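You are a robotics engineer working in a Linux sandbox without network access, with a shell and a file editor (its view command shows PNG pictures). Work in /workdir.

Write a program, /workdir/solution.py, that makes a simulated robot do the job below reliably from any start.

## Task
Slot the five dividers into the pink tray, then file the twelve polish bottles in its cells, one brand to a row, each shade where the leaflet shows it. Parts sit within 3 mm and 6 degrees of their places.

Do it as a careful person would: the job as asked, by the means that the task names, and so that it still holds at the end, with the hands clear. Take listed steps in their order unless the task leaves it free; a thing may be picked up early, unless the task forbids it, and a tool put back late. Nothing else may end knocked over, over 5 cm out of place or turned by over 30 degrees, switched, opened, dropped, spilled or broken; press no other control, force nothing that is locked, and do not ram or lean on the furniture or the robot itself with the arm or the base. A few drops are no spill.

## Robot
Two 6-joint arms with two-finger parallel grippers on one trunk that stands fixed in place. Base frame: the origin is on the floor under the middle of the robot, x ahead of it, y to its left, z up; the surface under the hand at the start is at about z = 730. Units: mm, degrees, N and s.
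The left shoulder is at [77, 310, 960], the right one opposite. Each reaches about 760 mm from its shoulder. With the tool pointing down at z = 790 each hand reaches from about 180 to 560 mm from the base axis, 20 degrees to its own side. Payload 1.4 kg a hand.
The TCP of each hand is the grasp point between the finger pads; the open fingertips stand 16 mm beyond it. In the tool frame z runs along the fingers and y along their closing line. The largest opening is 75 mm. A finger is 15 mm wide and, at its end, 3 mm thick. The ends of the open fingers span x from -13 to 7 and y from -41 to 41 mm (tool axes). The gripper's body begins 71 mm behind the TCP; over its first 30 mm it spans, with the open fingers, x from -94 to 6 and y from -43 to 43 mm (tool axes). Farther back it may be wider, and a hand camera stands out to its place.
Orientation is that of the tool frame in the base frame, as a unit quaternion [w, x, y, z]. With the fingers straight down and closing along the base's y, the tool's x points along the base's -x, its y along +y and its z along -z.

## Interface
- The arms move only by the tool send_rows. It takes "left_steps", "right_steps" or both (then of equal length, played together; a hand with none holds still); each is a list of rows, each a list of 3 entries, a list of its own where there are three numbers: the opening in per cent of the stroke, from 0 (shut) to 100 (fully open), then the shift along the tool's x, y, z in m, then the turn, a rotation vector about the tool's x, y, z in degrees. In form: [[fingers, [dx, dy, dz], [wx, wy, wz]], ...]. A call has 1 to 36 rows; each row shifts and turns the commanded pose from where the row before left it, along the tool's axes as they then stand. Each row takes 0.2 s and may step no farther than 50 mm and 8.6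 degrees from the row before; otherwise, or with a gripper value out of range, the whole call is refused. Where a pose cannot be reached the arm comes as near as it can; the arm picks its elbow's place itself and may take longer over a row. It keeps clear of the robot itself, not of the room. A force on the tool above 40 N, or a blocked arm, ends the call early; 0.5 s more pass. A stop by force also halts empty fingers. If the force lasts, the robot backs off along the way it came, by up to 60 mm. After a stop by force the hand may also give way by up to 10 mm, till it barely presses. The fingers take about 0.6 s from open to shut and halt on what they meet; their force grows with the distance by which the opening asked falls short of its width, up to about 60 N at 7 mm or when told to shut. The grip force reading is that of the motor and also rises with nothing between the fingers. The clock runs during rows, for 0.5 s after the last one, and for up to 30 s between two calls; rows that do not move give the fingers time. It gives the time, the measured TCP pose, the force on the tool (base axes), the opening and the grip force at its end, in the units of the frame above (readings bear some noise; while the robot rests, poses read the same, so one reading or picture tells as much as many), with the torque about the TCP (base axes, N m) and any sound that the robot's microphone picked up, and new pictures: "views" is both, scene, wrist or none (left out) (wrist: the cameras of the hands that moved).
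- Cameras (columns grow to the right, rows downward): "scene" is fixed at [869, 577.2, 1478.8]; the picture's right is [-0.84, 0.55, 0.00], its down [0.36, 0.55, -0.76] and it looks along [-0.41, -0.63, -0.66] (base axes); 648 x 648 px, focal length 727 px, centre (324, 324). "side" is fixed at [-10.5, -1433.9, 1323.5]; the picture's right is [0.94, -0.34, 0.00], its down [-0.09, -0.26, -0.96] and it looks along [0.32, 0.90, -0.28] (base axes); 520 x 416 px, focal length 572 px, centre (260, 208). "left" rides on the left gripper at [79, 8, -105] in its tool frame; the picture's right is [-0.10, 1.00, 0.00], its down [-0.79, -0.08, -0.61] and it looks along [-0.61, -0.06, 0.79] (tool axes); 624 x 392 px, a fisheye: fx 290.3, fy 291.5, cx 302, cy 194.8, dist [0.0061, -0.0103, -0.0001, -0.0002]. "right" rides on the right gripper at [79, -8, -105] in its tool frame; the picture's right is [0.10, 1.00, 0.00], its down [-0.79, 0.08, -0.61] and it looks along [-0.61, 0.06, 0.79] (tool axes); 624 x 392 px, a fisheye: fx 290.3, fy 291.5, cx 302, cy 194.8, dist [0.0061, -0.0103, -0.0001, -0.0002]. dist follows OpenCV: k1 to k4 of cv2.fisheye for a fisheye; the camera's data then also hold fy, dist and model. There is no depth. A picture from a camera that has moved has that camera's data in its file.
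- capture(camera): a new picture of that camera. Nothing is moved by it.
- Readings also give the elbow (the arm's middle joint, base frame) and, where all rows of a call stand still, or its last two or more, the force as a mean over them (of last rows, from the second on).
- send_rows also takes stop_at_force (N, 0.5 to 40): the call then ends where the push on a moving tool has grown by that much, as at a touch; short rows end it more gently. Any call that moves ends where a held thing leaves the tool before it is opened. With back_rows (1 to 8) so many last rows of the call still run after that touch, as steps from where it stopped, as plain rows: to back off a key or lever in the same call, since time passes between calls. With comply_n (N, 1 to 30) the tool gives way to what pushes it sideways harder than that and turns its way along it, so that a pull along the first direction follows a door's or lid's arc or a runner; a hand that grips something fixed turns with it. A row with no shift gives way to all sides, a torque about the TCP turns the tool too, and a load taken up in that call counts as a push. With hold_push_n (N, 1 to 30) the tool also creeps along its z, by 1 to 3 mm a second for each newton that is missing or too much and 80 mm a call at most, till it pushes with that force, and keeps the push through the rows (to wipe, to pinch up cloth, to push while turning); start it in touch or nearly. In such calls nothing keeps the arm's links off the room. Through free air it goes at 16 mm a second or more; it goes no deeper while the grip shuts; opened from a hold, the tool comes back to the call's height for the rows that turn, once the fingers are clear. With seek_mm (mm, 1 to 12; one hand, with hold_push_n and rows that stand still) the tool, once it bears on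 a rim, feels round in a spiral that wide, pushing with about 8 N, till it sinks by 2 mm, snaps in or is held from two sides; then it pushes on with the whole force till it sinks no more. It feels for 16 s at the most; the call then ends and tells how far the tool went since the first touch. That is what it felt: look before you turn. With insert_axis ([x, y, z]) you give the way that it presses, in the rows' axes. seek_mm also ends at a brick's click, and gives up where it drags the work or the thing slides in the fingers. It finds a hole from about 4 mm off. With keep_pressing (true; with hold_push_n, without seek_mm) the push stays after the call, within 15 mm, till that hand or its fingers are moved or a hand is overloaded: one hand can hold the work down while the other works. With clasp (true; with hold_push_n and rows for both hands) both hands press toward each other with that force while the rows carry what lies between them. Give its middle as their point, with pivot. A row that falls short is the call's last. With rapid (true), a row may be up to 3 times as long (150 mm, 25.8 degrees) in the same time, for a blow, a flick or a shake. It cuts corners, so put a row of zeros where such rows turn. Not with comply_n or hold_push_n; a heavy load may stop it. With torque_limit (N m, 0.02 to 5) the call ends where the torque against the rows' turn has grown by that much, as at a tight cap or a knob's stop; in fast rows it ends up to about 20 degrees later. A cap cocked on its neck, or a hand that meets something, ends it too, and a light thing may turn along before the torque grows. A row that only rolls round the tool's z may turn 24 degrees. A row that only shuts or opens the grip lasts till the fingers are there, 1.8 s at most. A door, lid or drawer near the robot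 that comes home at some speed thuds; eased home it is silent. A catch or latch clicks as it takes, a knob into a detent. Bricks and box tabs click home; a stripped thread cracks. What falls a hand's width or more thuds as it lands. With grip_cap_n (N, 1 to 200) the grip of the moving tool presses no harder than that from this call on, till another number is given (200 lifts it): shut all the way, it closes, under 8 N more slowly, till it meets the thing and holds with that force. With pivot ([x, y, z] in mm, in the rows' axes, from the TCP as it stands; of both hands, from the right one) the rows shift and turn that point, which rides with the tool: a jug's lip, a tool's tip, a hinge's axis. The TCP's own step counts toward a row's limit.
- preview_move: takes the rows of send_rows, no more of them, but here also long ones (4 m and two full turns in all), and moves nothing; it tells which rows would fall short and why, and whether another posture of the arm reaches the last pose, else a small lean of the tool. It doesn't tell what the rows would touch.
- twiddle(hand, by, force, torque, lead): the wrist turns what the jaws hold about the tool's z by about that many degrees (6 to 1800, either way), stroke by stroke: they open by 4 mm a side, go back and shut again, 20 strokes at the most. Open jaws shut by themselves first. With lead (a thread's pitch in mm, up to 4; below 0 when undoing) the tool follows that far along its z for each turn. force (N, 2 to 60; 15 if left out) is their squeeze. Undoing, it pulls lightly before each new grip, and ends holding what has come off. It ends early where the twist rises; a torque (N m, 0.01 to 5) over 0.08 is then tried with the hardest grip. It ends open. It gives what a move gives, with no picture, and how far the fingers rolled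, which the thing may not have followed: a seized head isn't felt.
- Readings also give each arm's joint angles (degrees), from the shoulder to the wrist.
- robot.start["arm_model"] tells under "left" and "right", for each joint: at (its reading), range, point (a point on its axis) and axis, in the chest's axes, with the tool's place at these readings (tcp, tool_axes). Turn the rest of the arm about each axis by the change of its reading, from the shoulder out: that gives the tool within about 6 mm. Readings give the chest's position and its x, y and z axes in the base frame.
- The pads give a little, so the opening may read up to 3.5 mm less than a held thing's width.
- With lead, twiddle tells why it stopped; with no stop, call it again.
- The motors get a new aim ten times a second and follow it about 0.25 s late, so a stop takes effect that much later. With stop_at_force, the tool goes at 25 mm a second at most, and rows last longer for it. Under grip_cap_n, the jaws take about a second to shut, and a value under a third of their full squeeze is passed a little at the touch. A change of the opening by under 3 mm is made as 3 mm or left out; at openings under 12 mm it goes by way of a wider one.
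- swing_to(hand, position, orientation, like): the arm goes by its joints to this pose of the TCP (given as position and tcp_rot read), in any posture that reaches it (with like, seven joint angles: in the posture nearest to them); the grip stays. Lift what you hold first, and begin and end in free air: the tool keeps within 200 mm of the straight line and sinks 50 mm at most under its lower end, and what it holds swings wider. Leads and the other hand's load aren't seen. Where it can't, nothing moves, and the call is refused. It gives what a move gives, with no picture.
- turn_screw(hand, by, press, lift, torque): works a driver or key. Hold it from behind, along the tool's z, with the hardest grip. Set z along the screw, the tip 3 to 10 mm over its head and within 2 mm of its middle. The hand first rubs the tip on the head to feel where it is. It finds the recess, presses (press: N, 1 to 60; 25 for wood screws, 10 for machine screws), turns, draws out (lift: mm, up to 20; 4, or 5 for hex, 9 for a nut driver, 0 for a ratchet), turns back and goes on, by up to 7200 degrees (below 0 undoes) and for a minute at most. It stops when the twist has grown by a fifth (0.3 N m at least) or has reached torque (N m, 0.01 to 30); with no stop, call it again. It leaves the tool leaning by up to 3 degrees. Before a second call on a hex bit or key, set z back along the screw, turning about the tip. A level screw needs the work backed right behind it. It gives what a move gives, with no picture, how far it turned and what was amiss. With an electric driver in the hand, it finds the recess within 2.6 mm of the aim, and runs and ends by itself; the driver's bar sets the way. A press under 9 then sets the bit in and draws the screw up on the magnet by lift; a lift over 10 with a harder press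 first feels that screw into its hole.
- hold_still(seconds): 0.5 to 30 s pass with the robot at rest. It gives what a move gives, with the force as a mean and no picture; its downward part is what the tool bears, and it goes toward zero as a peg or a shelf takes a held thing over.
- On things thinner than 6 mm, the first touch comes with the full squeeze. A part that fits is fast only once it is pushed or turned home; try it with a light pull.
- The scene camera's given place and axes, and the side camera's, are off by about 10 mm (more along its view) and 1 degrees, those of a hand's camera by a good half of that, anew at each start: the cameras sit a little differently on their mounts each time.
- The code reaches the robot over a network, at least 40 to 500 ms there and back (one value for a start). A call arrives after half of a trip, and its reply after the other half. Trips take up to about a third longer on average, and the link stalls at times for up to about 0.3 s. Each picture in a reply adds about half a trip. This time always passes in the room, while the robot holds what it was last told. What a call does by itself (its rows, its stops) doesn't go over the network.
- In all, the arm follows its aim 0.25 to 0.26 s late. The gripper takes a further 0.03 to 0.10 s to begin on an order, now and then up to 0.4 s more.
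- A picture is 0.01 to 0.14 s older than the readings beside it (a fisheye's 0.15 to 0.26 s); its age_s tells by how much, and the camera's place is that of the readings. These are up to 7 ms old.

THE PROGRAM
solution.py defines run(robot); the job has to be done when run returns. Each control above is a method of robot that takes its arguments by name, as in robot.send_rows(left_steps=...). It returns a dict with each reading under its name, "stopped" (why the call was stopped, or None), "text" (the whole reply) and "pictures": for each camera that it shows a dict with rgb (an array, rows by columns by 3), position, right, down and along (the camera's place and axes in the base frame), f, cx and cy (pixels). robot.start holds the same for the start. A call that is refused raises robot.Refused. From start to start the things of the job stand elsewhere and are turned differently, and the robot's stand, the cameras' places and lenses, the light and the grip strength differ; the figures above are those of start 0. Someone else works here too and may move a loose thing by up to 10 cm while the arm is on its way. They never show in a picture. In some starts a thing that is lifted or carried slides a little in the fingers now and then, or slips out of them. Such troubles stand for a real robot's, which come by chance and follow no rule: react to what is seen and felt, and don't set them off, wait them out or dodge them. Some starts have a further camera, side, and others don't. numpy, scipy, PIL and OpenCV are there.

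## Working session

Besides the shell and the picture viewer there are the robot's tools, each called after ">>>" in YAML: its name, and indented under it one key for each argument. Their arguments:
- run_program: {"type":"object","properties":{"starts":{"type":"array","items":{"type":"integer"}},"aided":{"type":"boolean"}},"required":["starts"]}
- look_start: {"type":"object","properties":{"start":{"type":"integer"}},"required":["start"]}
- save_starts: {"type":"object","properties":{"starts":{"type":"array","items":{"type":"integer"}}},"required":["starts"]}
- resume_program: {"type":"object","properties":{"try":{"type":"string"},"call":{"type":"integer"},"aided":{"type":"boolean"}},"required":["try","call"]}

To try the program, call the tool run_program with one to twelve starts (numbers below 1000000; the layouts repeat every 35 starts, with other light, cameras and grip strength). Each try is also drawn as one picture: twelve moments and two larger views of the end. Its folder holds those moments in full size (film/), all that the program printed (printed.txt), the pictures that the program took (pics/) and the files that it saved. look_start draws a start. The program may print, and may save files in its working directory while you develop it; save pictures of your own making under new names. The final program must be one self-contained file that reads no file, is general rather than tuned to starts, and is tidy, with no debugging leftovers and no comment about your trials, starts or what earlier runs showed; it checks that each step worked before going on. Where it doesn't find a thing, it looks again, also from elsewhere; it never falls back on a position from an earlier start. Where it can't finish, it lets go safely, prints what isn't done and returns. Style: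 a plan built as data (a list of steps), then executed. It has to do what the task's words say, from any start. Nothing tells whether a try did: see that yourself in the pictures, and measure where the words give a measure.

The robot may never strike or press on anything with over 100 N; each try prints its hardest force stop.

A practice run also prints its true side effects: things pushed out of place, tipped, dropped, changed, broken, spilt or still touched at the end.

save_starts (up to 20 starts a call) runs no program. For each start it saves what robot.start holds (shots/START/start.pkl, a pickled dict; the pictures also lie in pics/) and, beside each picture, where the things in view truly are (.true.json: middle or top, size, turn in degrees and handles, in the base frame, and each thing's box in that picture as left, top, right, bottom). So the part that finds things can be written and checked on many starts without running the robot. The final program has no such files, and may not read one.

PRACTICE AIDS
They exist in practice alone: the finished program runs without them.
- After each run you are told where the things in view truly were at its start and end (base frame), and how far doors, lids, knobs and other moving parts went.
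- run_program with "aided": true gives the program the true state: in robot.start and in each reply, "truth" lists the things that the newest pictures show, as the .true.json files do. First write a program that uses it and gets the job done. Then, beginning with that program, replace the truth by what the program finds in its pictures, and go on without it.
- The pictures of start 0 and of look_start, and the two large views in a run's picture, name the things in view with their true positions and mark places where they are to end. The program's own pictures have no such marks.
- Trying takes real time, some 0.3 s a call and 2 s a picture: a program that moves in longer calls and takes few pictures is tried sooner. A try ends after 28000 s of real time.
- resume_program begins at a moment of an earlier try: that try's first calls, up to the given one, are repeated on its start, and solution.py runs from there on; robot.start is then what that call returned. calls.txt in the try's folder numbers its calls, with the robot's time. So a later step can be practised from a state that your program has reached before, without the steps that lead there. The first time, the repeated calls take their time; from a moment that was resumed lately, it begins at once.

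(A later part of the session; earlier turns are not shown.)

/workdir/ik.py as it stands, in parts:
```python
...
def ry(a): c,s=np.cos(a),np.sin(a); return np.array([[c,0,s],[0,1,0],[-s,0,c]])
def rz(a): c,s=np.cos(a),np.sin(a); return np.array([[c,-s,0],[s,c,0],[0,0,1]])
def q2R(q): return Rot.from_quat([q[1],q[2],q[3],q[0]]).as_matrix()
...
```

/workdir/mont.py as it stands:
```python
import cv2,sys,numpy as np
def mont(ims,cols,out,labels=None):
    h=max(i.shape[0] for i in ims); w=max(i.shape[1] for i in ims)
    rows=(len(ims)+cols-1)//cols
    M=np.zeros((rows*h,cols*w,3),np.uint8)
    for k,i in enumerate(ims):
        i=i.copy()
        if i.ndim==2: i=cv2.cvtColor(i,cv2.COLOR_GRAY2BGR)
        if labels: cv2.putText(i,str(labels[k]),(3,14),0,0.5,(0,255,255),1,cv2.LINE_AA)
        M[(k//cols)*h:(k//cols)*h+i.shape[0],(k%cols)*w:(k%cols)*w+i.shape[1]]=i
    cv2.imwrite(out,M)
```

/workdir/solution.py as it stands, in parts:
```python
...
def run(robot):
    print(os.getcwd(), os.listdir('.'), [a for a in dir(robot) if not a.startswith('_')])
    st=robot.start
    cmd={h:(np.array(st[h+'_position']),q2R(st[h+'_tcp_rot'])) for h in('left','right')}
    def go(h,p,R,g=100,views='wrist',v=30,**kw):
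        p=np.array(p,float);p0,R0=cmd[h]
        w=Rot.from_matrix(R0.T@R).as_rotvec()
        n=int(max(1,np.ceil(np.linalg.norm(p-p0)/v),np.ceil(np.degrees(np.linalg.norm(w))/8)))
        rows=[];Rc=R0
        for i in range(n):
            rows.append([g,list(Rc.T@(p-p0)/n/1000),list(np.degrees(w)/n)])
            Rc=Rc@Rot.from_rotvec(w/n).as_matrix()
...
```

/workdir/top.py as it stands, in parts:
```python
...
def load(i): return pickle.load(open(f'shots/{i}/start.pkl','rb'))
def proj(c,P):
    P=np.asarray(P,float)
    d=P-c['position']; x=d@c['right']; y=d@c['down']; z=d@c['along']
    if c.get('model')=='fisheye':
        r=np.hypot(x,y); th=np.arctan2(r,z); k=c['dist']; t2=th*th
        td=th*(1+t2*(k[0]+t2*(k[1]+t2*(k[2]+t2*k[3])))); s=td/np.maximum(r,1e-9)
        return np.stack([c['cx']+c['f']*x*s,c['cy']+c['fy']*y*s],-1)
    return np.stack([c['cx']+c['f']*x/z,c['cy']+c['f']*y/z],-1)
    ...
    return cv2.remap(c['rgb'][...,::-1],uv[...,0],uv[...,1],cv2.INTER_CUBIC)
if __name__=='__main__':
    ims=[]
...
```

View /workdir/v/c.png

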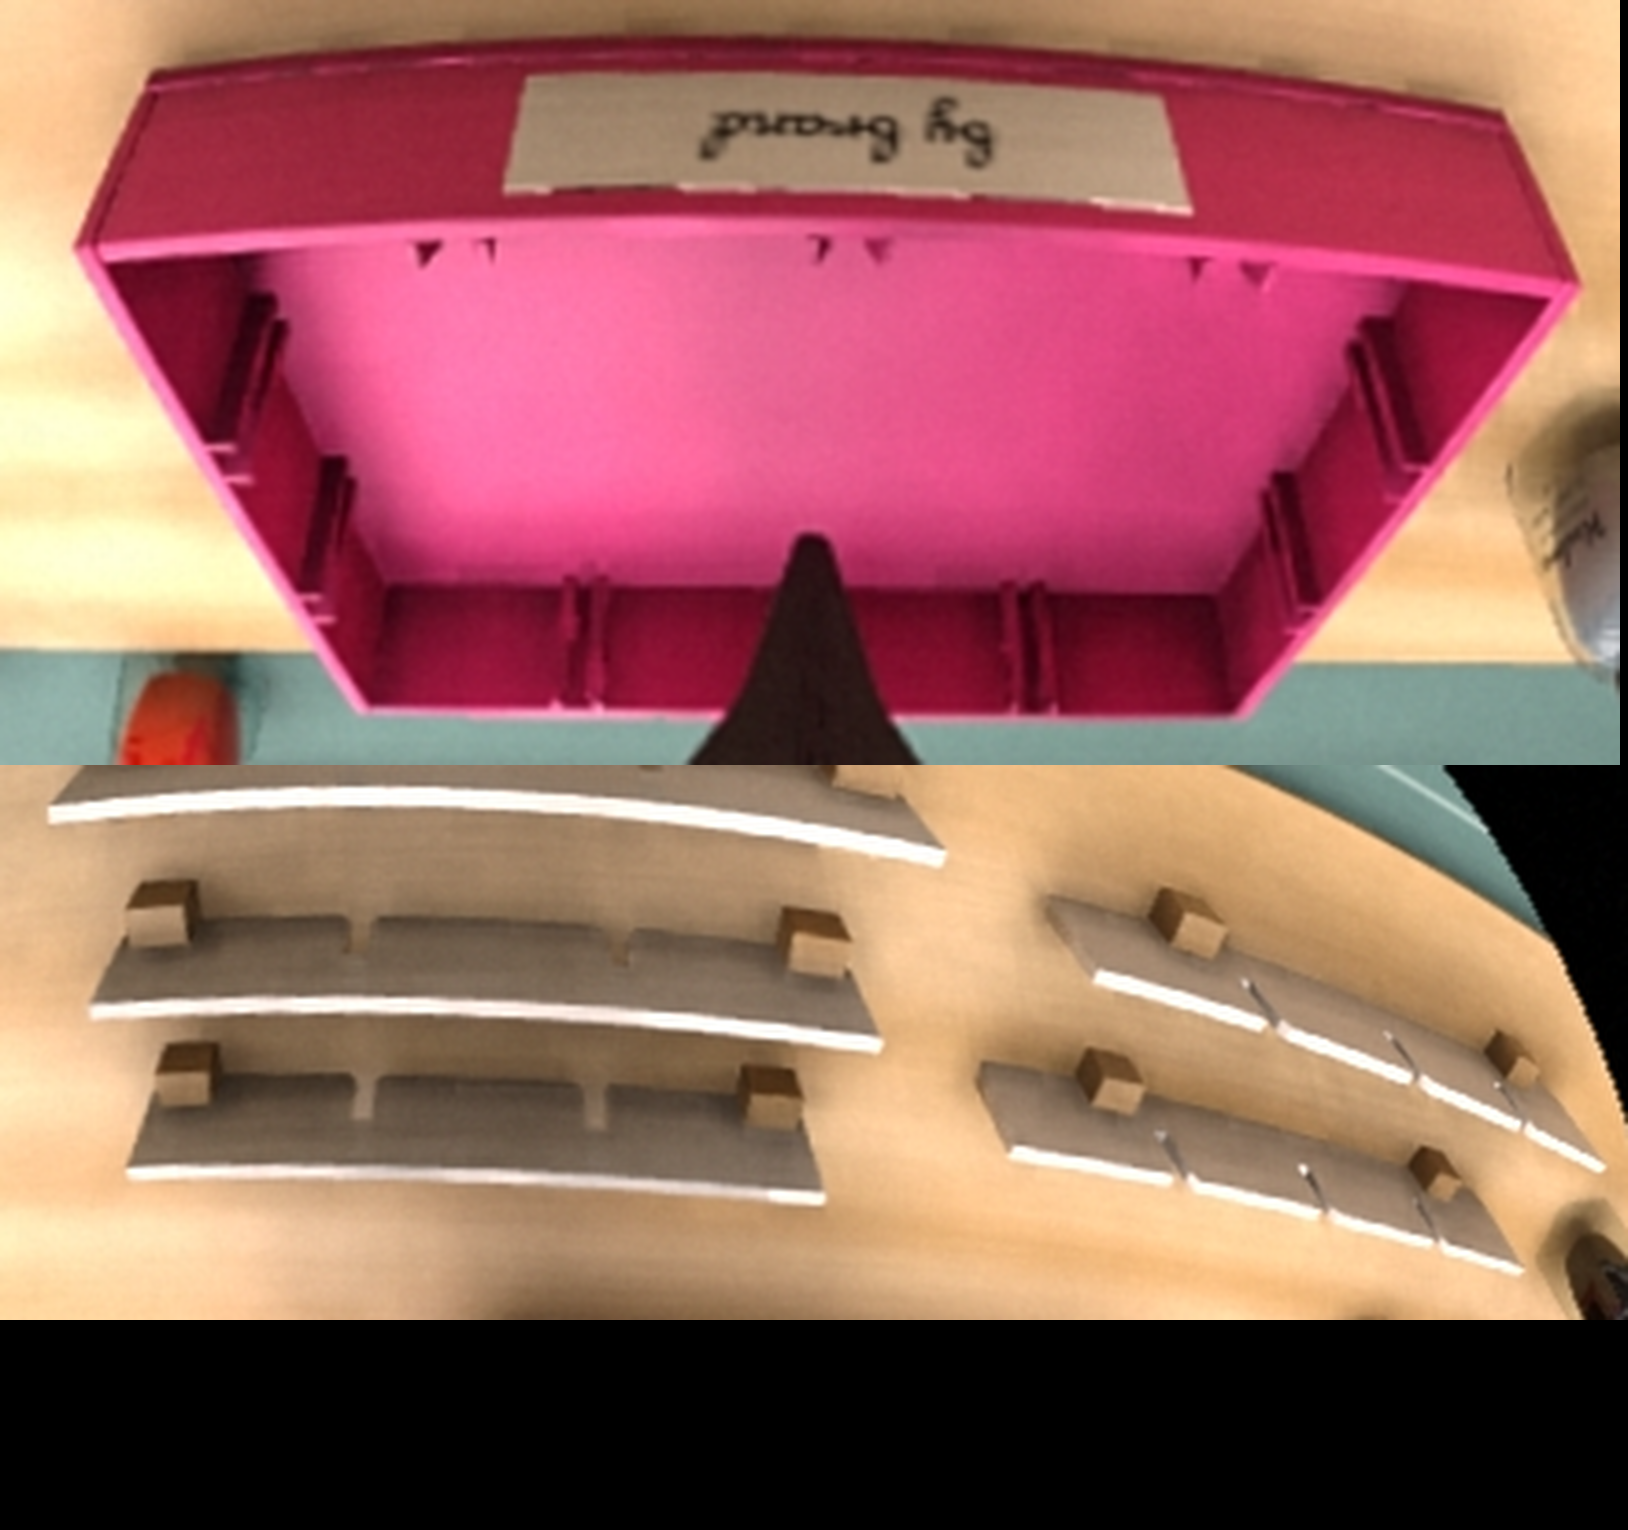

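View /workdir/v/b.png

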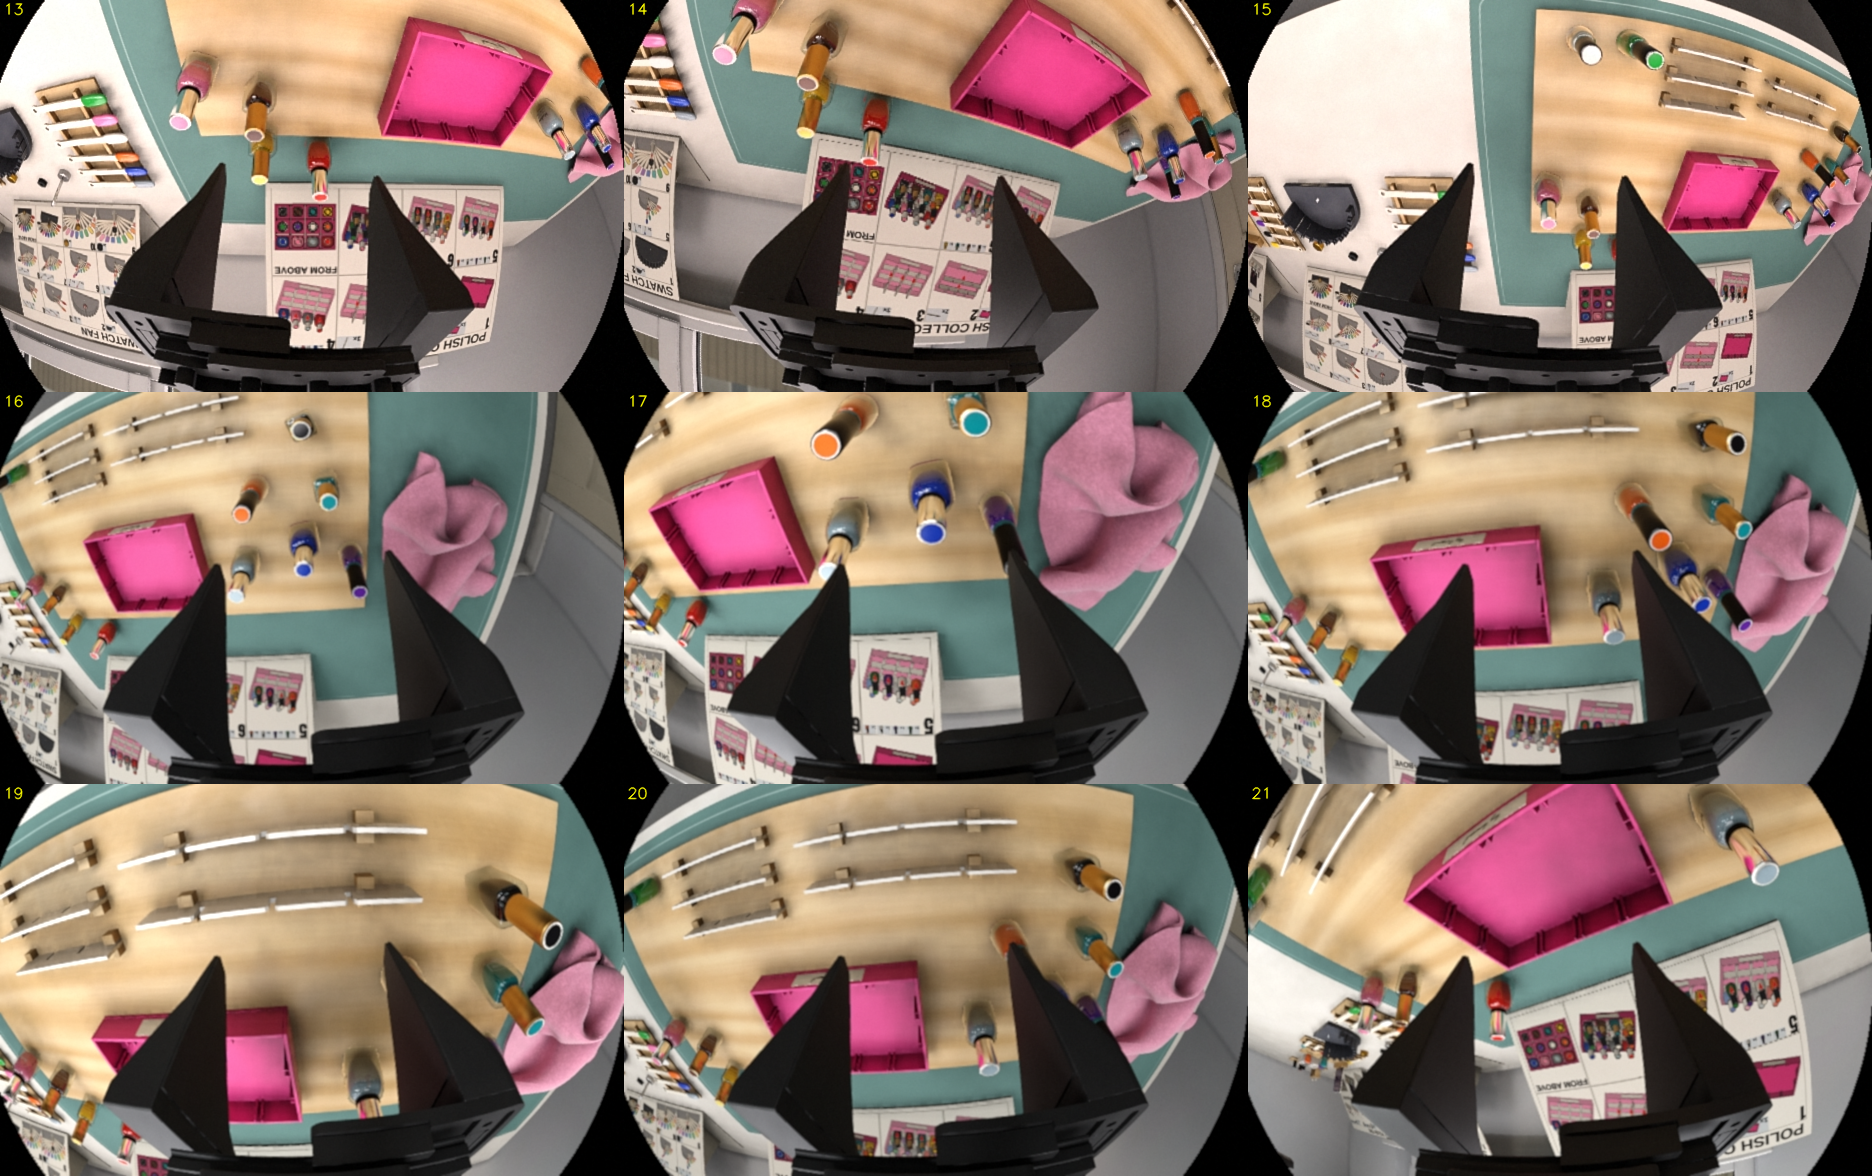

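```bash
cd /workdir; cat > ba.py <<'E'
import numpy as np,cv2,pickle,sys
from scipy.optimize import least_squares
from scipy.spatial.transform import Rotation as Rot
from scipy.ndimage import map_coordinates
from ik import *
from mont import mont
np.set_printoptions(precision=2,suppress=True,linewidth=200)
def camR(c):
    R=np.stack([c['right'],c['down'],c['along']],1); u,_,vt=np.linalg.svd(R); return u@vt
def proj(K,R,t,P):
    d=(P-t)@R; x,y,z=d[...,0],d[...,1],d[...,2]
    r=np.hypot(x,y); th=np.arctan2(r,z); k=K['dist']; t2=th*th
    s=th*(1+t2*(k[0]+t2*(k[1]+t2*(k[2]+t2*k[3]))))/np.maximum(r,1e-9)
    return np.stack([K['cx']+K['f']*x*s,K['cy']+K['fy']*y*s],-1)
G0=dict(tx=530,ty=0,L=165,W=124,H=30,wall=2.4,floor=3,bx0=335,bx1=645,by0=-290,by1=280,Ll=160,Ls=119,th=2.0)
def edges(g,t):
    """(P0,P1,kind,inside point)"""
    E=[];z0=736;z1=z0+g['H']
    c=np.array([g['tx'],g['ty'],0.]);hw=np.array([g['W']/2,g['L']/2,0]);hi=hw-[g['wall'],g['wall'],0]
    S=[(-1,-1),(1,-1),(1,1),(-1,1)];N=[(0,-1),(1,0),(0,1),(-1,0)]
    cor=lambda k,h,z:c+np.array([S[k%4][0]*h[0],S[k%4][1]*h[1],z])
    face=[np.dot(t[:2]-[G0['tx'],G0['ty']],N[k])>abs(np.dot(N[k],[62,82])) for k in range(4)]
    mid=c+[0,0,z0+15]
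    for k in range(4):
        n=np.r_[N[k],0]
        if face[k]:
            E.append((cor(k,hw,z0),cor(k+1,hw,z0),'sil',[0,0,1.]))
            E.append((cor(k,hw,z1),cor(k+1,hw,z1),'rimo',-n))
        else:
            E.append((cor(k,hw,z1),cor(k+1,hw,z1),'sil',-n))
            E.append((cor(k,hi,z1),cor(k+1,hi,z1),'rimi',n))
            E.append((cor(k,hi,z0+g['floor']),cor(k+1,hi,z0+g['floor']),'floor',-n))
        if face[k]!=face[k-1]:
            E.append((cor(k,hw,z0),cor(k,hw,z1),'sil',-(np.r_[N[k-1],0] if face[k] else n)))
    B=[(g['bx0'],g['by0']),(g['bx1'],g['by0']),(g['bx1'],g['by1']),(g['bx0'],g['by1'])]
    for k in range(4): E.append((np.r_[B[k],736],np.r_[B[(k+1)%4],736],'board',-np.r_[N[k],0]))
    for x,y,l in [(370,70,g['Ll']),(407,70,g['Ll']),(357,-100,g['Ls']),(390,-100,g['Ls']),(423,-100,g['Ls'])]:
        E.append((np.array([x,y-l/2,762]),np.array([x,y+l/2,762]),'ridge',[1.,0,0]))
        for s in(-1,1): E.append((np.array([x-.01,y+s*l/2,762]),np.array([x+.01,y+s*l/2,762]),'end',[0,-s*1.,0]))
    return E
def samples(g,t):
    P=[];D=[];I=[];Kd=[]
    for a,b,k,i in edges(g,t):
        n={'board':70,'ridge':15,'end':1}.get(k,8 if a[2]!=b[2] else 40)
        s=(np.arange(n)+.5)/n
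        if k not in('board','end'): s=.04+.92*s
        P.append(a+s[:,None]*(b-a));D.append(np.tile((b-a)/np.linalg.norm(b-a),(n,1)));I.append(np.tile(i,(n,1)));Kd+=[k]*n
    return np.vstack(P),np.vstack(D),np.vstack(I),np.array(Kd)
def pink(c): s=c.sum(-1)+15; return ((c[...,0]-c[...,1])/s>.2)&((c[...,2]-c[...,1])/s>0.0)
def wood(c): s=c.sum(-1)+15; return ((c[...,0]-c[...,2])/s>.06)&(c[...,1]>c[...,2])&(s>250)&(c[...,0]-c[...,1]<.2*s)
def mat(c): s=c.sum(-1)+15; return ((c[...,1]-c[...,0])/s>.03)&(s>180)
def match(im,K,R,t,g,rng,kinds,t0):
    P,D,I,Kd=samples(g,t0);uv=proj(K,R,t,P);d=proj(K,R,t,P+D*.1)-uv;n=np.c_[-d[:,1],d[:,0]];n/=np.linalg.norm(n,axis=1)[:,None]
    n*=np.sign(((proj(K,R,t,P+I*.1)-uv)*n).sum(1))[:,None]
    s=np.arange(-rng-4,rng+4.01,.25);xy=uv[:,None]+s[None,:,None]*n[:,None]
    pr=np.stack([map_coordinates(im[...,c],[xy[...,1],xy[...,0]],order=1) for c in range(3)],-1)
    w=8;a=pr[:,2*w:];b=pr[:,:-2*w];sc=s[w:-w]
    gr=np.linalg.norm(pr[:,w+3:len(s)-w+3]-pr[:,w-3:len(s)-w-3],axis=-1)
    lum=pr.sum(-1);gl=lum[:,w+3:len(s)-w+3]-lum[:,w-3:len(s)-w-3]
    score=np.zeros_like(gr)
    for k in kinds:
        m=Kd==k
        if k=='sil': ch=pr[m][...,1]-.45*pr[m][...,0];gg=-(ch[:,w+3:len(s)-w+3]-ch[:,w-3:len(s)-w-3]); score[m]=gg*(pink(a[m])&(wood(b[m])|mat(b[m])))
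        if k=='board': score[m]=gr[m]*(wood(a[m])&mat(b[m]))
        if k in('rimo','rimi','floor'): score[m]=gl[m]*(pink(pr[m][:,w:-w])&pink(b[m]))*.5
        if k=='ridge': l=pr[m][...,2];score[m]=(l[:,w:-w]-np.maximum(np.roll(l,14,1),np.roll(l,-14,1))[:,w:-w])*(l[:,w:-w]>180)
        if k=='end': l=pr[m][...,2];score[m]=(l[:,w+3:len(s)-w+3]-l[:,w-3:len(s)-w-3])*(a[m][...,2]>180)
    score[:,np.abs(sc)>rng]=0
    j=score.argmax(1);ok=(score.max(1)>15)&(uv[:,0]>5)&(uv[:,0]<618)&(uv[:,1]>4)&(uv[:,1]<386)&(np.hypot(uv[:,0]-302,uv[:,1]-195)<300)
    wt=np.maximum(score-.6*score.max(1,keepdims=True),0)*(np.abs(np.arange(len(sc))-j[:,None])<12)
    off=(wt*sc).sum(1)/np.maximum(wt.sum(1),1e-9)
    return np.flatnonzero(ok),(uv+off[:,None]*n)[ok],n[ok],Kd[ok]
def step(R,t,x): return Rot.from_rotvec(np.radians(x[3:6])).as_matrix()@R,t+x[:3]
def fit(im,K,R,t,g,sched):
    for rng,kinds in sched:
        idx,q,n,kd=match(im,K,R,t,g,rng,kinds,t);P=samples(g,t)[0][idx]
        f=lambda x:np.r_[((proj(K,*step(R,t,x),P)-q)*n).sum(1),x*.05]
        r=least_squares(f,np.zeros(6),loss='cauchy',f_scale=max(.4,rng/8));R,t=step(R,t,r.x)
    return R,t,len(idx),np.median(np.abs(r.fun))
ALL=['sil','board','rimo','rimi','floor','ridge','end']
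if __name__=='__main__':
    L=[l for l in pickle.load(open('runs/004_start0/log.pkl','rb')) if l[3]['pictures']]
    g=dict(G0);V=[]
    for h,p,R,r in L:
        K=r['pictures'][h];im=K['rgb'].astype(np.float32)
        R,t,n,e=fit(im,K,camR(K),K['position'],g,[(35,ALL[:2]),(25,ALL[:2]),(15,ALL[:2]),(10,ALL[:2]),(8,ALL[:2]+['ridge'])])
        V.append([im,K,R,t,h,r])
    keys=[k for k in g if k not in('th','Ll')]+['f','cx','cy']
    ex=dict(f=0,cx=0,cy=0)
    def KK(K,e): return dict(K,f=K['f']+e['f'],fy=K['fy']+e['f'],cx=K['cx']+e['cx'],cy=K['cy']+e['cy'])
    for rng in(8,6,4,3,2,2):
        M=[match(v[0],KK(v[1],ex),v[2],v[3],g,rng,ALL if rng<6 else ALL[:2]+ALL[-2:],v[3]) for v in V]
        def un(x):
            gg=dict(g);e=dict(ex)
            for k,d in zip(keys,x):
                if k in e: e[k]+=d
                else: gg[k]+=d
            return gg,e
        def f(x):
            gg,e=un(x);o=[x*.01]
            for i,(v,(idx,q,n,kd)) in enumerate(zip(V,M)):
                o.append(((proj(KK(v[1],e),*step(v[2],v[3],x[len(keys)+6*i:]),samples(gg,v[3])[0][idx])-q)*n).sum(1))
            return np.concatenate(o)
        from scipy.sparse import lil_matrix
        nx=len(keys)+6*len(V);Sp=lil_matrix((nx+sum(len(m[0]) for m in M),nx));Sp[:nx,:nx]=np.eye(nx);o=nx
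        for i,m in enumerate(M): Sp[o:o+len(m[0]),:len(keys)]=1;Sp[o:o+len(m[0]),len(keys)+6*i:len(keys)+6*i+6]=1;o+=len(m[0])
        from scipy.optimize._numdiff import approx_derivative
        r=least_squares(f,np.zeros(nx),jac=lambda x:approx_derivative(f,x,method='2-point',abs_step=1e-4,sparsity=Sp).toarray(),loss='cauchy',f_scale=max(.3,rng/8),max_nfev=12)
        g,ex=un(r.x)
        for i,v in enumerate(V): v[2],v[3]=step(v[2],v[3],r.x[len(keys)+6*i:])
        print(rng,np.median(np.abs(r.fun[nx:])).round(3),{k:round(float(x),2) for k,x in {**g,**ex}.items()})
    ims=[]
    for v,m in zip(V,M):
        im,K,R,t,h,r=v;Rt=q2R(r[h+'_tcp_rot']);R0=camR(K)
        dR=R@R0.T;p=np.array(r[h+'_position']);tcp=t+dR@(p-K['position'])
        print(h[0],len(m[0]),'dcam',t-K['position'],'rot',np.degrees(Rot.from_matrix(dR).as_rotvec()),'dtcp',tcp-p,'in tool',Rt.T@(tcp-p),Rt.T@np.degrees(Rot.from_matrix(dR).as_rotvec()))
    pickle.dump((g,ex,[(KK(v[1],ex),v[2],v[3],v[4],v[5]) for v in V]),open('ba0.pkl','wb'))
E
time python3 ba.py
```

```text
8 0.206 {'tx': 543.24, 'ty': 2.61, 'L': 165.01, 'W': 125.14, 'H': 29.45, 'wall': 2.4, 'floor': 3.0, 'bx0': 334.08, 'bx1': 643.37, 'by0': -284.03, 'by1': 292.76, 'Ll': 160.0, 'Ls': 121.81, 'th': 2.0, 'f': -0.75, 'cx': -6.27, 'cy': -2.77}
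6 0.15 {'tx': 555.31, 'ty': 1.94, 'L': 165.81, 'W': 125.35, 'H': 29.72, 'wall': 2.4, 'floor': 3.0, 'bx0': 335.52, 'bx1': 655.33, 'by0': -287.27, 'by1': 292.39, 'Ll': 160.0, 'Ls': 120.05, 'th': 2.0, 'f': -0.43, 'cx': 0.33, 'cy': -2.52}
4 0.167 {'tx': 554.71, 'ty': 1.56, 'L': 166.55, 'W': 125.69, 'H': 29.23, 'wall': 2.62, 'floor': 3.9, 'bx0': 335.26, 'bx1': 654.13, 'by0': -287.83, 'by1': 291.65, 'Ll': 160.0, 'Ls': 123.81, 'th': 2.0, 'f': -0.52, 'cx': 0.95, 'cy': -1.37}
3 0.157 {'tx': 554.75, 'ty': -0.94, 'L': 166.58, 'W': 125.74, 'H': 29.21, 'wall': 2.6, 'floor': 3.9, 'bx0': 335.27, 'bx1': 654.17, 'by0': -290.36, 'by1': 289.09, 'Ll': 160.0, 'Ls': 124.03, 'th': 2.0, 'f': -0.5, 'cx': 1.01, 'cy': -1.25}
2 0.15 {'tx': 554.75, 'ty': -8.09, 'L': 166.55, 'W': 125.71, 'H': 29.19, 'wall': 2.57, 'floor': 3.9, 'bx0': 335.3, 'bx1': 654.17, 'by0': -297.47, 'by1': 281.86, 'Ll': 160.0, 'Ls': 110.23, 'th': 2.0, 'f': -0.48, 'cx': 0.99, 'cy': -1.16}
2 0.15 {'tx': 554.71, 'ty': -9.47, 'L': 166.6, 'W': 125.68, 'H': 29.2, 'wall': 2.59, 'floor': 3.93, 'bx0': 335.26, 'bx1': 654.11, 'by0': -298.85, 'by1': 280.52, 'Ll': 160.0, 'Ls': 108.72, 'th': 2.0, 'f': -0.52, 'cx': 1.05, 'cy': -1.15}
r 553 dcam [-9.13 10.57 -2.54] rot [ 1.89 -1.14 -2.93] dtcp [-5.41  8.77  0.55] in tool [ 2.08 10.08 -0.82] [-0.85 -1.73  3.12]
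r 498 dcam [-9.32  8.73 -3.98] rot [ 2.26 -0.8  -2.61] dtcp [-6.    6.99 -0.56] in tool [ 2.66  8.83 -0.27] [-0.75 -1.69  3.03]
r 463 dcam [-9.23  7.22 -4.47] rot [ 2.37 -0.72 -2.47] dtcp [-5.85  5.36 -0.69] in tool [ 2.57  7.52 -0.49] [-0.52 -1.75  2.98]
r 479 dcam [-6.12 10.4  -3.72] rot [ 2.46 -1.18 -2.35] dtcp [-4.58  8.11 -0.97] in tool [ 4.57  8.12 -0.95] [-1.23 -1.23  3.16]
r 451 dcam [-5.85 10.04 -3.4 ] rot [ 2.48 -1.17 -2.33] dtcp [-4.36  7.76 -0.67] in tool [ 4.25  7.77 -1.14] [-1.24 -1.21  3.15]
r 463 dcam [-5.83 10.07 -3.51] rot [ 2.49 -1.14 -2.33] dtcp [-4.35  7.84 -0.85] in tool [ 4.32  7.84 -0.98] [-1.25 -1.18  3.16]
r 488 dcam [-7.23 11.71 -4.66] rot [ 2.34 -1.18 -2.25] dtcp [-5.7   9.69 -2.  ] in tool [ 6.    9.71 -0.49] [-1.24 -1.17  3.01]
r 513 dcam [-7.32 12.62 -3.64] rot [ 1.12 -1.56 -2.77] dtcp [-4.3  10.71 -1.35] in tool [ 4.39 10.69  1.22] [-1.13 -1.52  2.78]
r 337 dcam [-7.51 12.63 -2.93] rot [ 1.03 -1.47 -2.79] dtcp [-4.63 10.61 -0.8 ] in tool [ 4.69 10.6   0.65] [-1.07 -1.41  2.8 ]
r 469 dcam [-6.3  11.37 -2.67] rot [ 2.14 -1.25 -2.57] dtcp [-4.44  9.13 -0.04] in tool [ 4.12  9.17 -1.41] [-1.18 -1.26  3.12]
r 431 dcam [-10.81  -1.5   -2.73] rot [ 1.72 -0.83 -3.  ] dtcp [-5.07  1.71 -0.32] in tool [-1.64  5.1   0.27] [ 0.81 -1.71  3.02]
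r 376 dcam [-10.55  -1.8   -2.48] rot [ 1.68 -0.78 -3.02] dtcp [-4.93  1.34 -0.15] in tool [-1.27  4.95  0.1 ] [ 0.76 -1.66  3.03]
r 481 dcam [-6.89 12.65 -3.05] rot [ 0.94 -1.87 -2.67] dtcp [-3.18 10.65 -0.34] in tool [ 3.   10.7   0.31] [-0.96 -1.87  2.67]
r 488 dcam [-7.36 13.17 -2.65] rot [ 2.26 -1.52 -2.38] dtcp [-5.18 11.34  0.58] in tool [ 4.69 11.36 -2.14] [-1.34 -1.55  2.98]
r 464 dcam [-8.79  8.96 -3.66] rot [ 2.23 -1.09 -2.41] dtcp [-5.91  6.26  0.2 ] in tool [ 3.01  7.85 -1.87] [-0.39 -1.75  2.96]
r 661 dcam [-6.39 12.27 -2.93] rot [ 0.91 -1.99 -2.7 ] dtcp [-2.46 10.09  0.01] in tool [ 2.42 10.1   0.1 ] [-0.91 -2.02  2.67]
l 549 dcam [10.44  5.75 -7.38] rot [0.07 2.04 1.26] dtcp [  6.89   7.61 -10.17] in tool [-6.74  7.67 10.22] [-0.07  2.03 -1.27]
l 460 dcam [ 9.57  4.9  -7.29] rot [-0.17  2.39  0.86] dtcp [  5.94   6.07 -11.24] in tool [-3.81  6.22 12.05] [ 0.    2.37 -0.91]
l 483 dcam [ 11.13   8.54 -10.09] rot [0.93 2.01 1.13] dtcp [  7.58  11.79 -12.97] in tool [-7.36 11.84 13.06] [-0.93  2.02 -1.12]
l 343 dcam [ 10.92  10.48 -10.12] rot [1.06 2.2  1.22] dtcp [  6.92  14.07 -13.12] in tool [-7.1 13.9 13.2] [-1.04  2.22 -1.21]
l 449 dcam [ 11.47   8.76 -10.98] rot [1.02 2.05 1.22] dtcp [  7.75  12.28 -13.77] in tool [-7.92 12.11 13.83] [-0.98  2.07 -1.21]
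l 460 dcam [10.97  6.45 -9.51] rot [1.09 2.27 0.88] dtcp [  9.41   9.15 -14.54] in tool [ 2.78 12.56 14.77] [-0.23  2.51 -0.86]
real	0m46.131s
user	0m59.592s
sys	0m0.602s
```

View /workdir/runs/004_start0/film.png

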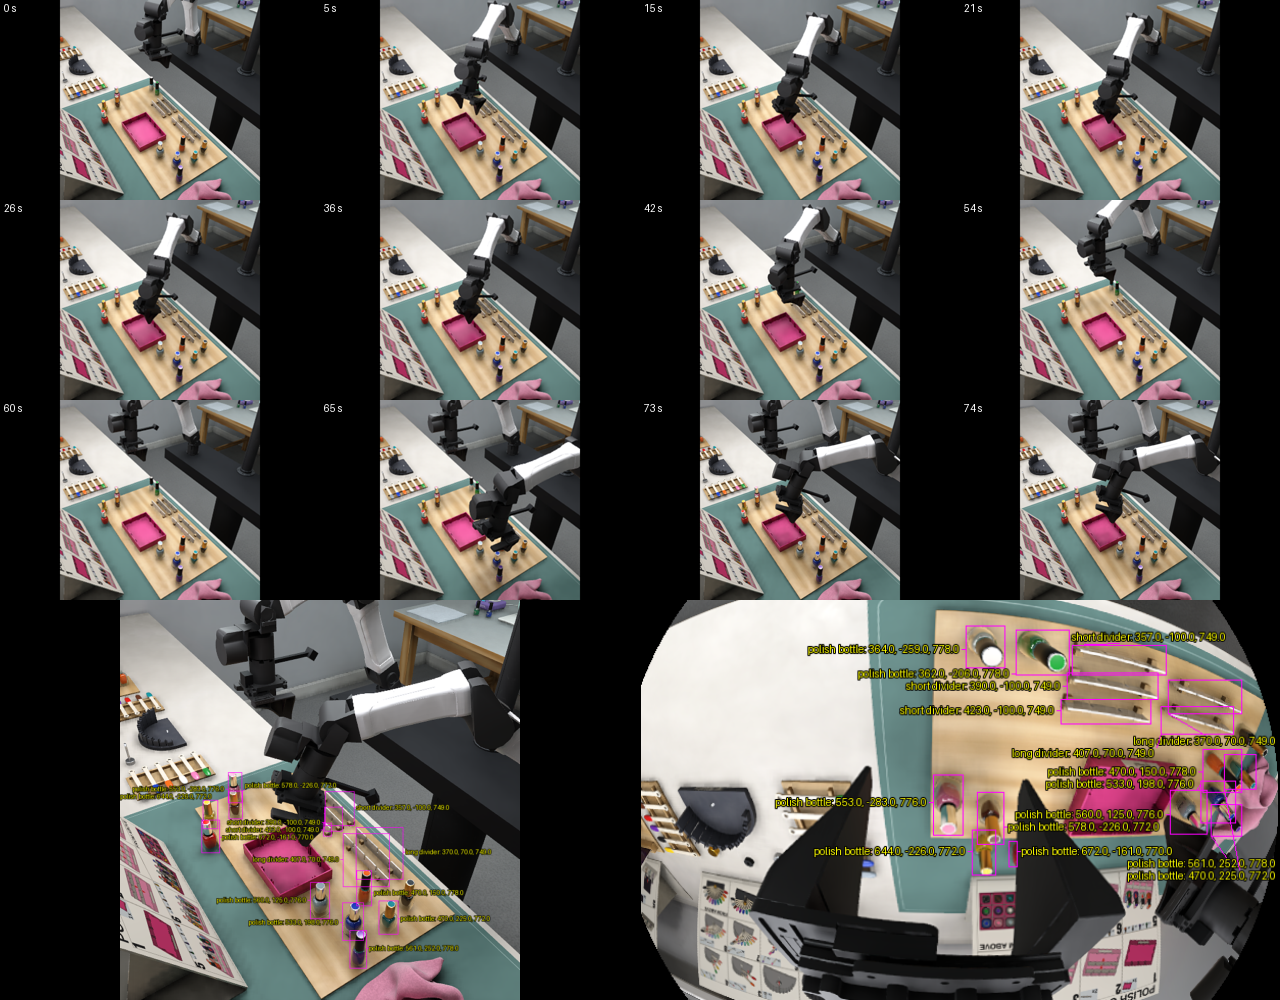

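```bash
cd /workdir; cat > xlib.py <<'E'
import numpy as np,pickle
from ik import *
np.set_printoptions(precision=2,suppress=True,linewidth=200)
def tool(az,tilt,roll=0):
    return rz(np.radians(az))@ry(-np.radians(tilt))@rz(np.radians(roll))@np.diag([-1.,1,-1])
class X:
    def __init__(s,robot):
        s.r=robot;st=robot.start;s.log=[];s.last=st
        s.cmd={h:(np.array(st[h+'_position']),q2R(st[h+'_tcp_rot'])) for h in('left','right')}
    def rows(s,h,poses,g):
        rows=[];p0,R0=s.cmd[h]
        for p,R in poses:
            rows.append([g,list(R0.T@(p-p0)/1000),list(np.degrees(Rot.from_matrix(R0.T@R).as_rotvec()))]);p0,R0=p,R
        s.cmd[h]=(p0,R0);return rows
    def line(s,h,p,R,v=30):
        p=np.array(p,float);p0,R0=s.cmd[h];w=Rot.from_matrix(R0.T@R).as_rotvec()
        n=int(max(1,np.ceil(np.linalg.norm(p-p0)/v),np.ceil(np.degrees(np.linalg.norm(w))/8)))
        return [(p0+(p-p0)*k/n,R0@Rot.from_rotvec(w*k/n).as_matrix()) for k in range(1,n+1)]
    def send(s,h,poses,g=100,views='none',**kw):
        r=s.r.send_rows(**{h+'_steps':s.rows(h,poses,g)},views=views,**kw);s.last=r
        s.log.append((h,*s.cmd[h],r));return r
    def go(s,h,p,R,g=100,views='wrist',v=30,wait=2,say=False,**kw):
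        L=s.line(h,p,R,v);r=s.send(h,L+L[-1:]*wait,g,views,**kw)
        if say or r['stopped']: print(h,r['time_s'],'cmd',p,'at',r[h+'_position'],r[h+'_wrist_force'],r[h+'_width'],r['stopped'])
        return r
    def cap(s,h):
        r=dict(s.last);r.update(s.r.capture(camera=h));s.log.append((h,*s.cmd.get(h,(0,0)),r))
    def save(s): pickle.dump(s.log,open('log.pkl','wb'))
E
cat > solution.py <<'E'
import sys; sys.path.insert(0,'/workdir')
from xlib import *
def run(robot):
    x=X(robot);go=x.go
    go('left',[300,400,960],tool(0,0),views='none')
    go('right',[560,-60,900],tool(20,30))
    go('right',[610,-30,860],tool(20,35),say=True)
    go('right',[610,-30,860],tool(0,20),say=True)
    go('right',[560,-80,810],tool(20,10),say=True)
    go('right',[500,-80,900],tool(0,0),views='none')
    go('right',[470,-20,860],tool(0,0))
    go('right',[480,-20,860],tool(0,30))
    go('right',[470,-20,860],tool(40,0))
    go('right',[470,-20,860],tool(-30,0))
    go('right',[350,-50,860],tool(0,0))
    go('right',[350,-100,950],tool(0,0),views='none')
    # each hand seen from the other
    go('left',[350,150,950],tool(0,0),views='none',g=20)
    go('right',[370,-60,1000],tool(90,20))
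    go('left',[350,150,950],tool(0,0,-90),views='none',g=20);x.cap('right')
    go('left',[350,150,950],tool(0,0,-90),views='none',g=100);x.cap('right')
    go('left',[350,150,950],tool(0,0,70),views='none',g=100);x.cap('right')
    go('right',[350,-200,980],tool(0,0),views='none')
    go('left',[405,150,850],tool(0,0),g=0)
    go('left',[430,150,765],tool(0,0),g=0,say=True)
    for k in range(8): go('left',[445+5*k,150,762],tool(0,0),g=0,say=True,views='none')
    go('left',[430,150,765],tool(0,0),g=0,say=True,views='none')
    go('left',[405,150,850],tool(0,0),g=0)
    go('left',[560,300,900],tool(0,10))
    go('left',[560,300,830],tool(0,10))
    x.save()
E
```

```text
(no output)
```

>>> run_program:
  starts: [2]

```text
start 2: the program ran to its end; ended at 64 s after 35 calls; force stops 0; side effects: none; picture: runs/005_start2/film.png
truly, at the start (base frame, mm): long divider middle [220.0, 220.0, 749.0], turned -90.0 degrees; long divider middle [257.0, 220.0, 749.0], turned -90.0 degrees; short divider middle [207.0, 50.0, 749.0], turned -90.0 degrees; short divider middle [240.0, 50.0, 749.0], turned -90.0 degrees; short divider middle [273.0, 50.0, 749.0], turned -90.0 degrees; polish bottle middle [445.0, -12.0, 776.0], turned 51.0 degrees; polish bottle middle [577.0, 307.0, 746.0], turned -110.0 degrees; polish bottle middle [425.0, -92.0, 776.0], turned -11.0 degrees; polish bottle middle [491.0, 364.0, 776.0], turned 137.0 degrees; polish bottle middle [299.0, 217.0, 778.0], turned -130.0 degrees; polish bottle middle [248.0, -184.0, 772.0], turned 98.0 degrees; polish bottle middle [301.0, 354.0, 778.0], turned -80.0 degrees; polish bottle middle [261.0, -71.0, 778.0], turned 6.0 degrees; polish bottle middle [576.0, -105.0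, 743.0], turned -124.0 degrees; polish bottle middle [299.0, 414.0, 772.0], turned -140.0 degrees; polish bottle middle [564.0, -63.0, 743.0], turned -108.0 degrees
truly, at the end (base frame, mm): long divider middle [220.0, 220.0, 749.0], turned -90.0 degrees; long divider middle [257.0, 220.0, 749.0], turned -90.0 degrees; short divider middle [207.0, 50.0, 749.0], turned -90.0 degrees; short divider middle [240.0, 50.0, 749.0], turned -90.0 degrees; short divider middle [273.0, 50.0, 749.0], turned -90.0 degrees; polish bottle middle [445.0, -12.0, 776.0], turned 51.0 degrees; polish bottle middle [577.0, 307.0, 746.0], turned -110.0 degrees; polish bottle middle [425.0, -92.0, 776.0], turned -11.0 degrees; polish bottle middle [491.0, 364.0, 776.0], turned 137.0 degrees; polish bottle middle [299.0, 217.0, 778.0], turned -130.0 degrees; polish bottle middle [248.0, -184.0, 772.0], turned 98.0 degrees; polish bottle middle [301.0, 354.0, 778.0], turned -80.0 degrees; polish bottle middle [261.0, -71.0, 778.0], turned 6.0 degrees; polish bottle middle [576.0, -105.0, 743.0], turned -124.0 degrees; polish bottle middle [299.0, 414.0, 772.0], turned -140.0 degrees; polish bottle middle [564.0, -63.0, 743.0], turned -108.0 degrees
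right 6.3 cmd [610, -30, 860] at [609.7, -32.5, 864.5] [-8.1, -4.6, -0.8] 75.1 None
right 7.3 cmd [610, -30, 860] at [610.1, -31.7, 866.0] [-4.4, -3.3, 1.5] 75.1 None
right 9.0 cmd [560, -80, 810] at [582.1, -91.0, 790.7] [2.0, 1.7, -0.9] 75.1 None
left 47.5 cmd [430, 150, 765] at [424.8, 149.6, 769.5] [-4.6, 1.1, 2.4] 0.0 None
left 48.7 cmd [445, 150, 762] at [445.2, 147.8, 765.4] [-5.4, 1.3, 1.9] 0.0 None
left 49.9 cmd [450, 150, 762] at [446.7, 148.0, 765.9] [-6.9, 2.2, 2.6] 0.0 None
left 51.0 cmd [455, 150, 762] at [453.4, 147.7, 766.6] [-6.2, 0.9, 2.1] 0.0 None
left 52.2 cmd [460, 150, 762] at [456.7, 148.0, 767.6] [-6.3, 1.5, 0.5] 0.0 None
left 53.4 cmd [465, 150, 762] at [461.8, 148.5, 768.2] [-7.4, 1.9, 1.4] 0.0 None
left 54.6 cmd [470, 150, 762] at [466.1, 148.3, 768.6] [-7.7, 1.2, 1.9] 0.0 None
left 55.7 cmd [475, 150, 762] at [471.5, 148.4, 769.3] [-7.2, 2.3, 2.3] 0.0 None
left 56.9 cmd [480, 150, 762] at [476.4, 147.9, 769.8] [-7.0, 2.0, 1.9] 0.0 None
left 58.3 cmd [430, 150, 765] at [427.8, 152.5, 759.4] [5.9, -1.4, -1.5] 0.0 None
```

```bash
cd /workdir; python3 -c "
import pickle,cv2
from mont import mont
L=pickle.load(open('runs/005_start2/log.pkl','rb'))
ims=[r['pictures'][h]['rgb'][...,::-1] for h,p,R,r in L if r['pictures']]
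print(len(ims))
mont([ims[i] for i in (1,3,4,5,10,11,12,13,15,16,17,18) if i<len(ims)],3,'v/a.png',(1,3,4,5,10,11,12,13,15,16,17,18))
print(L[3][3]['text'][-600:])
"
```

```text
18
 1223.0]
right_position: [610.1, -31.7, 866.0]
right_tcp_rot: [0.281, -0.134, 0.949, 0.048]
right_wrist_force: [-4.4, -3.3, 1.5]
right_wrist_torque: [0.07, -0.05, 0.05]
right_width: 75.1
right_finger_force: 0.0
right_joint angles: [26.7, 72.9, 0.0, 18.5, 55.9, 94.9, 9.2]
right_elbow: [303.1, -177.9, 1037.9]
right hand out of reach, approached as far as the arm can: row 2 (row 2: the arm is stretched; short by 1.0 mm and 6.0 degrees)
right joints allow a turn about the tool's z of: [10.0, -130.0]
chest position: [-0.1, -0.2, 960.0]
chest axes: [[1.0, 0.0, 0.0], [0.0, 1.0, 0.0], [0.0, 0.0, 1.0]]
```

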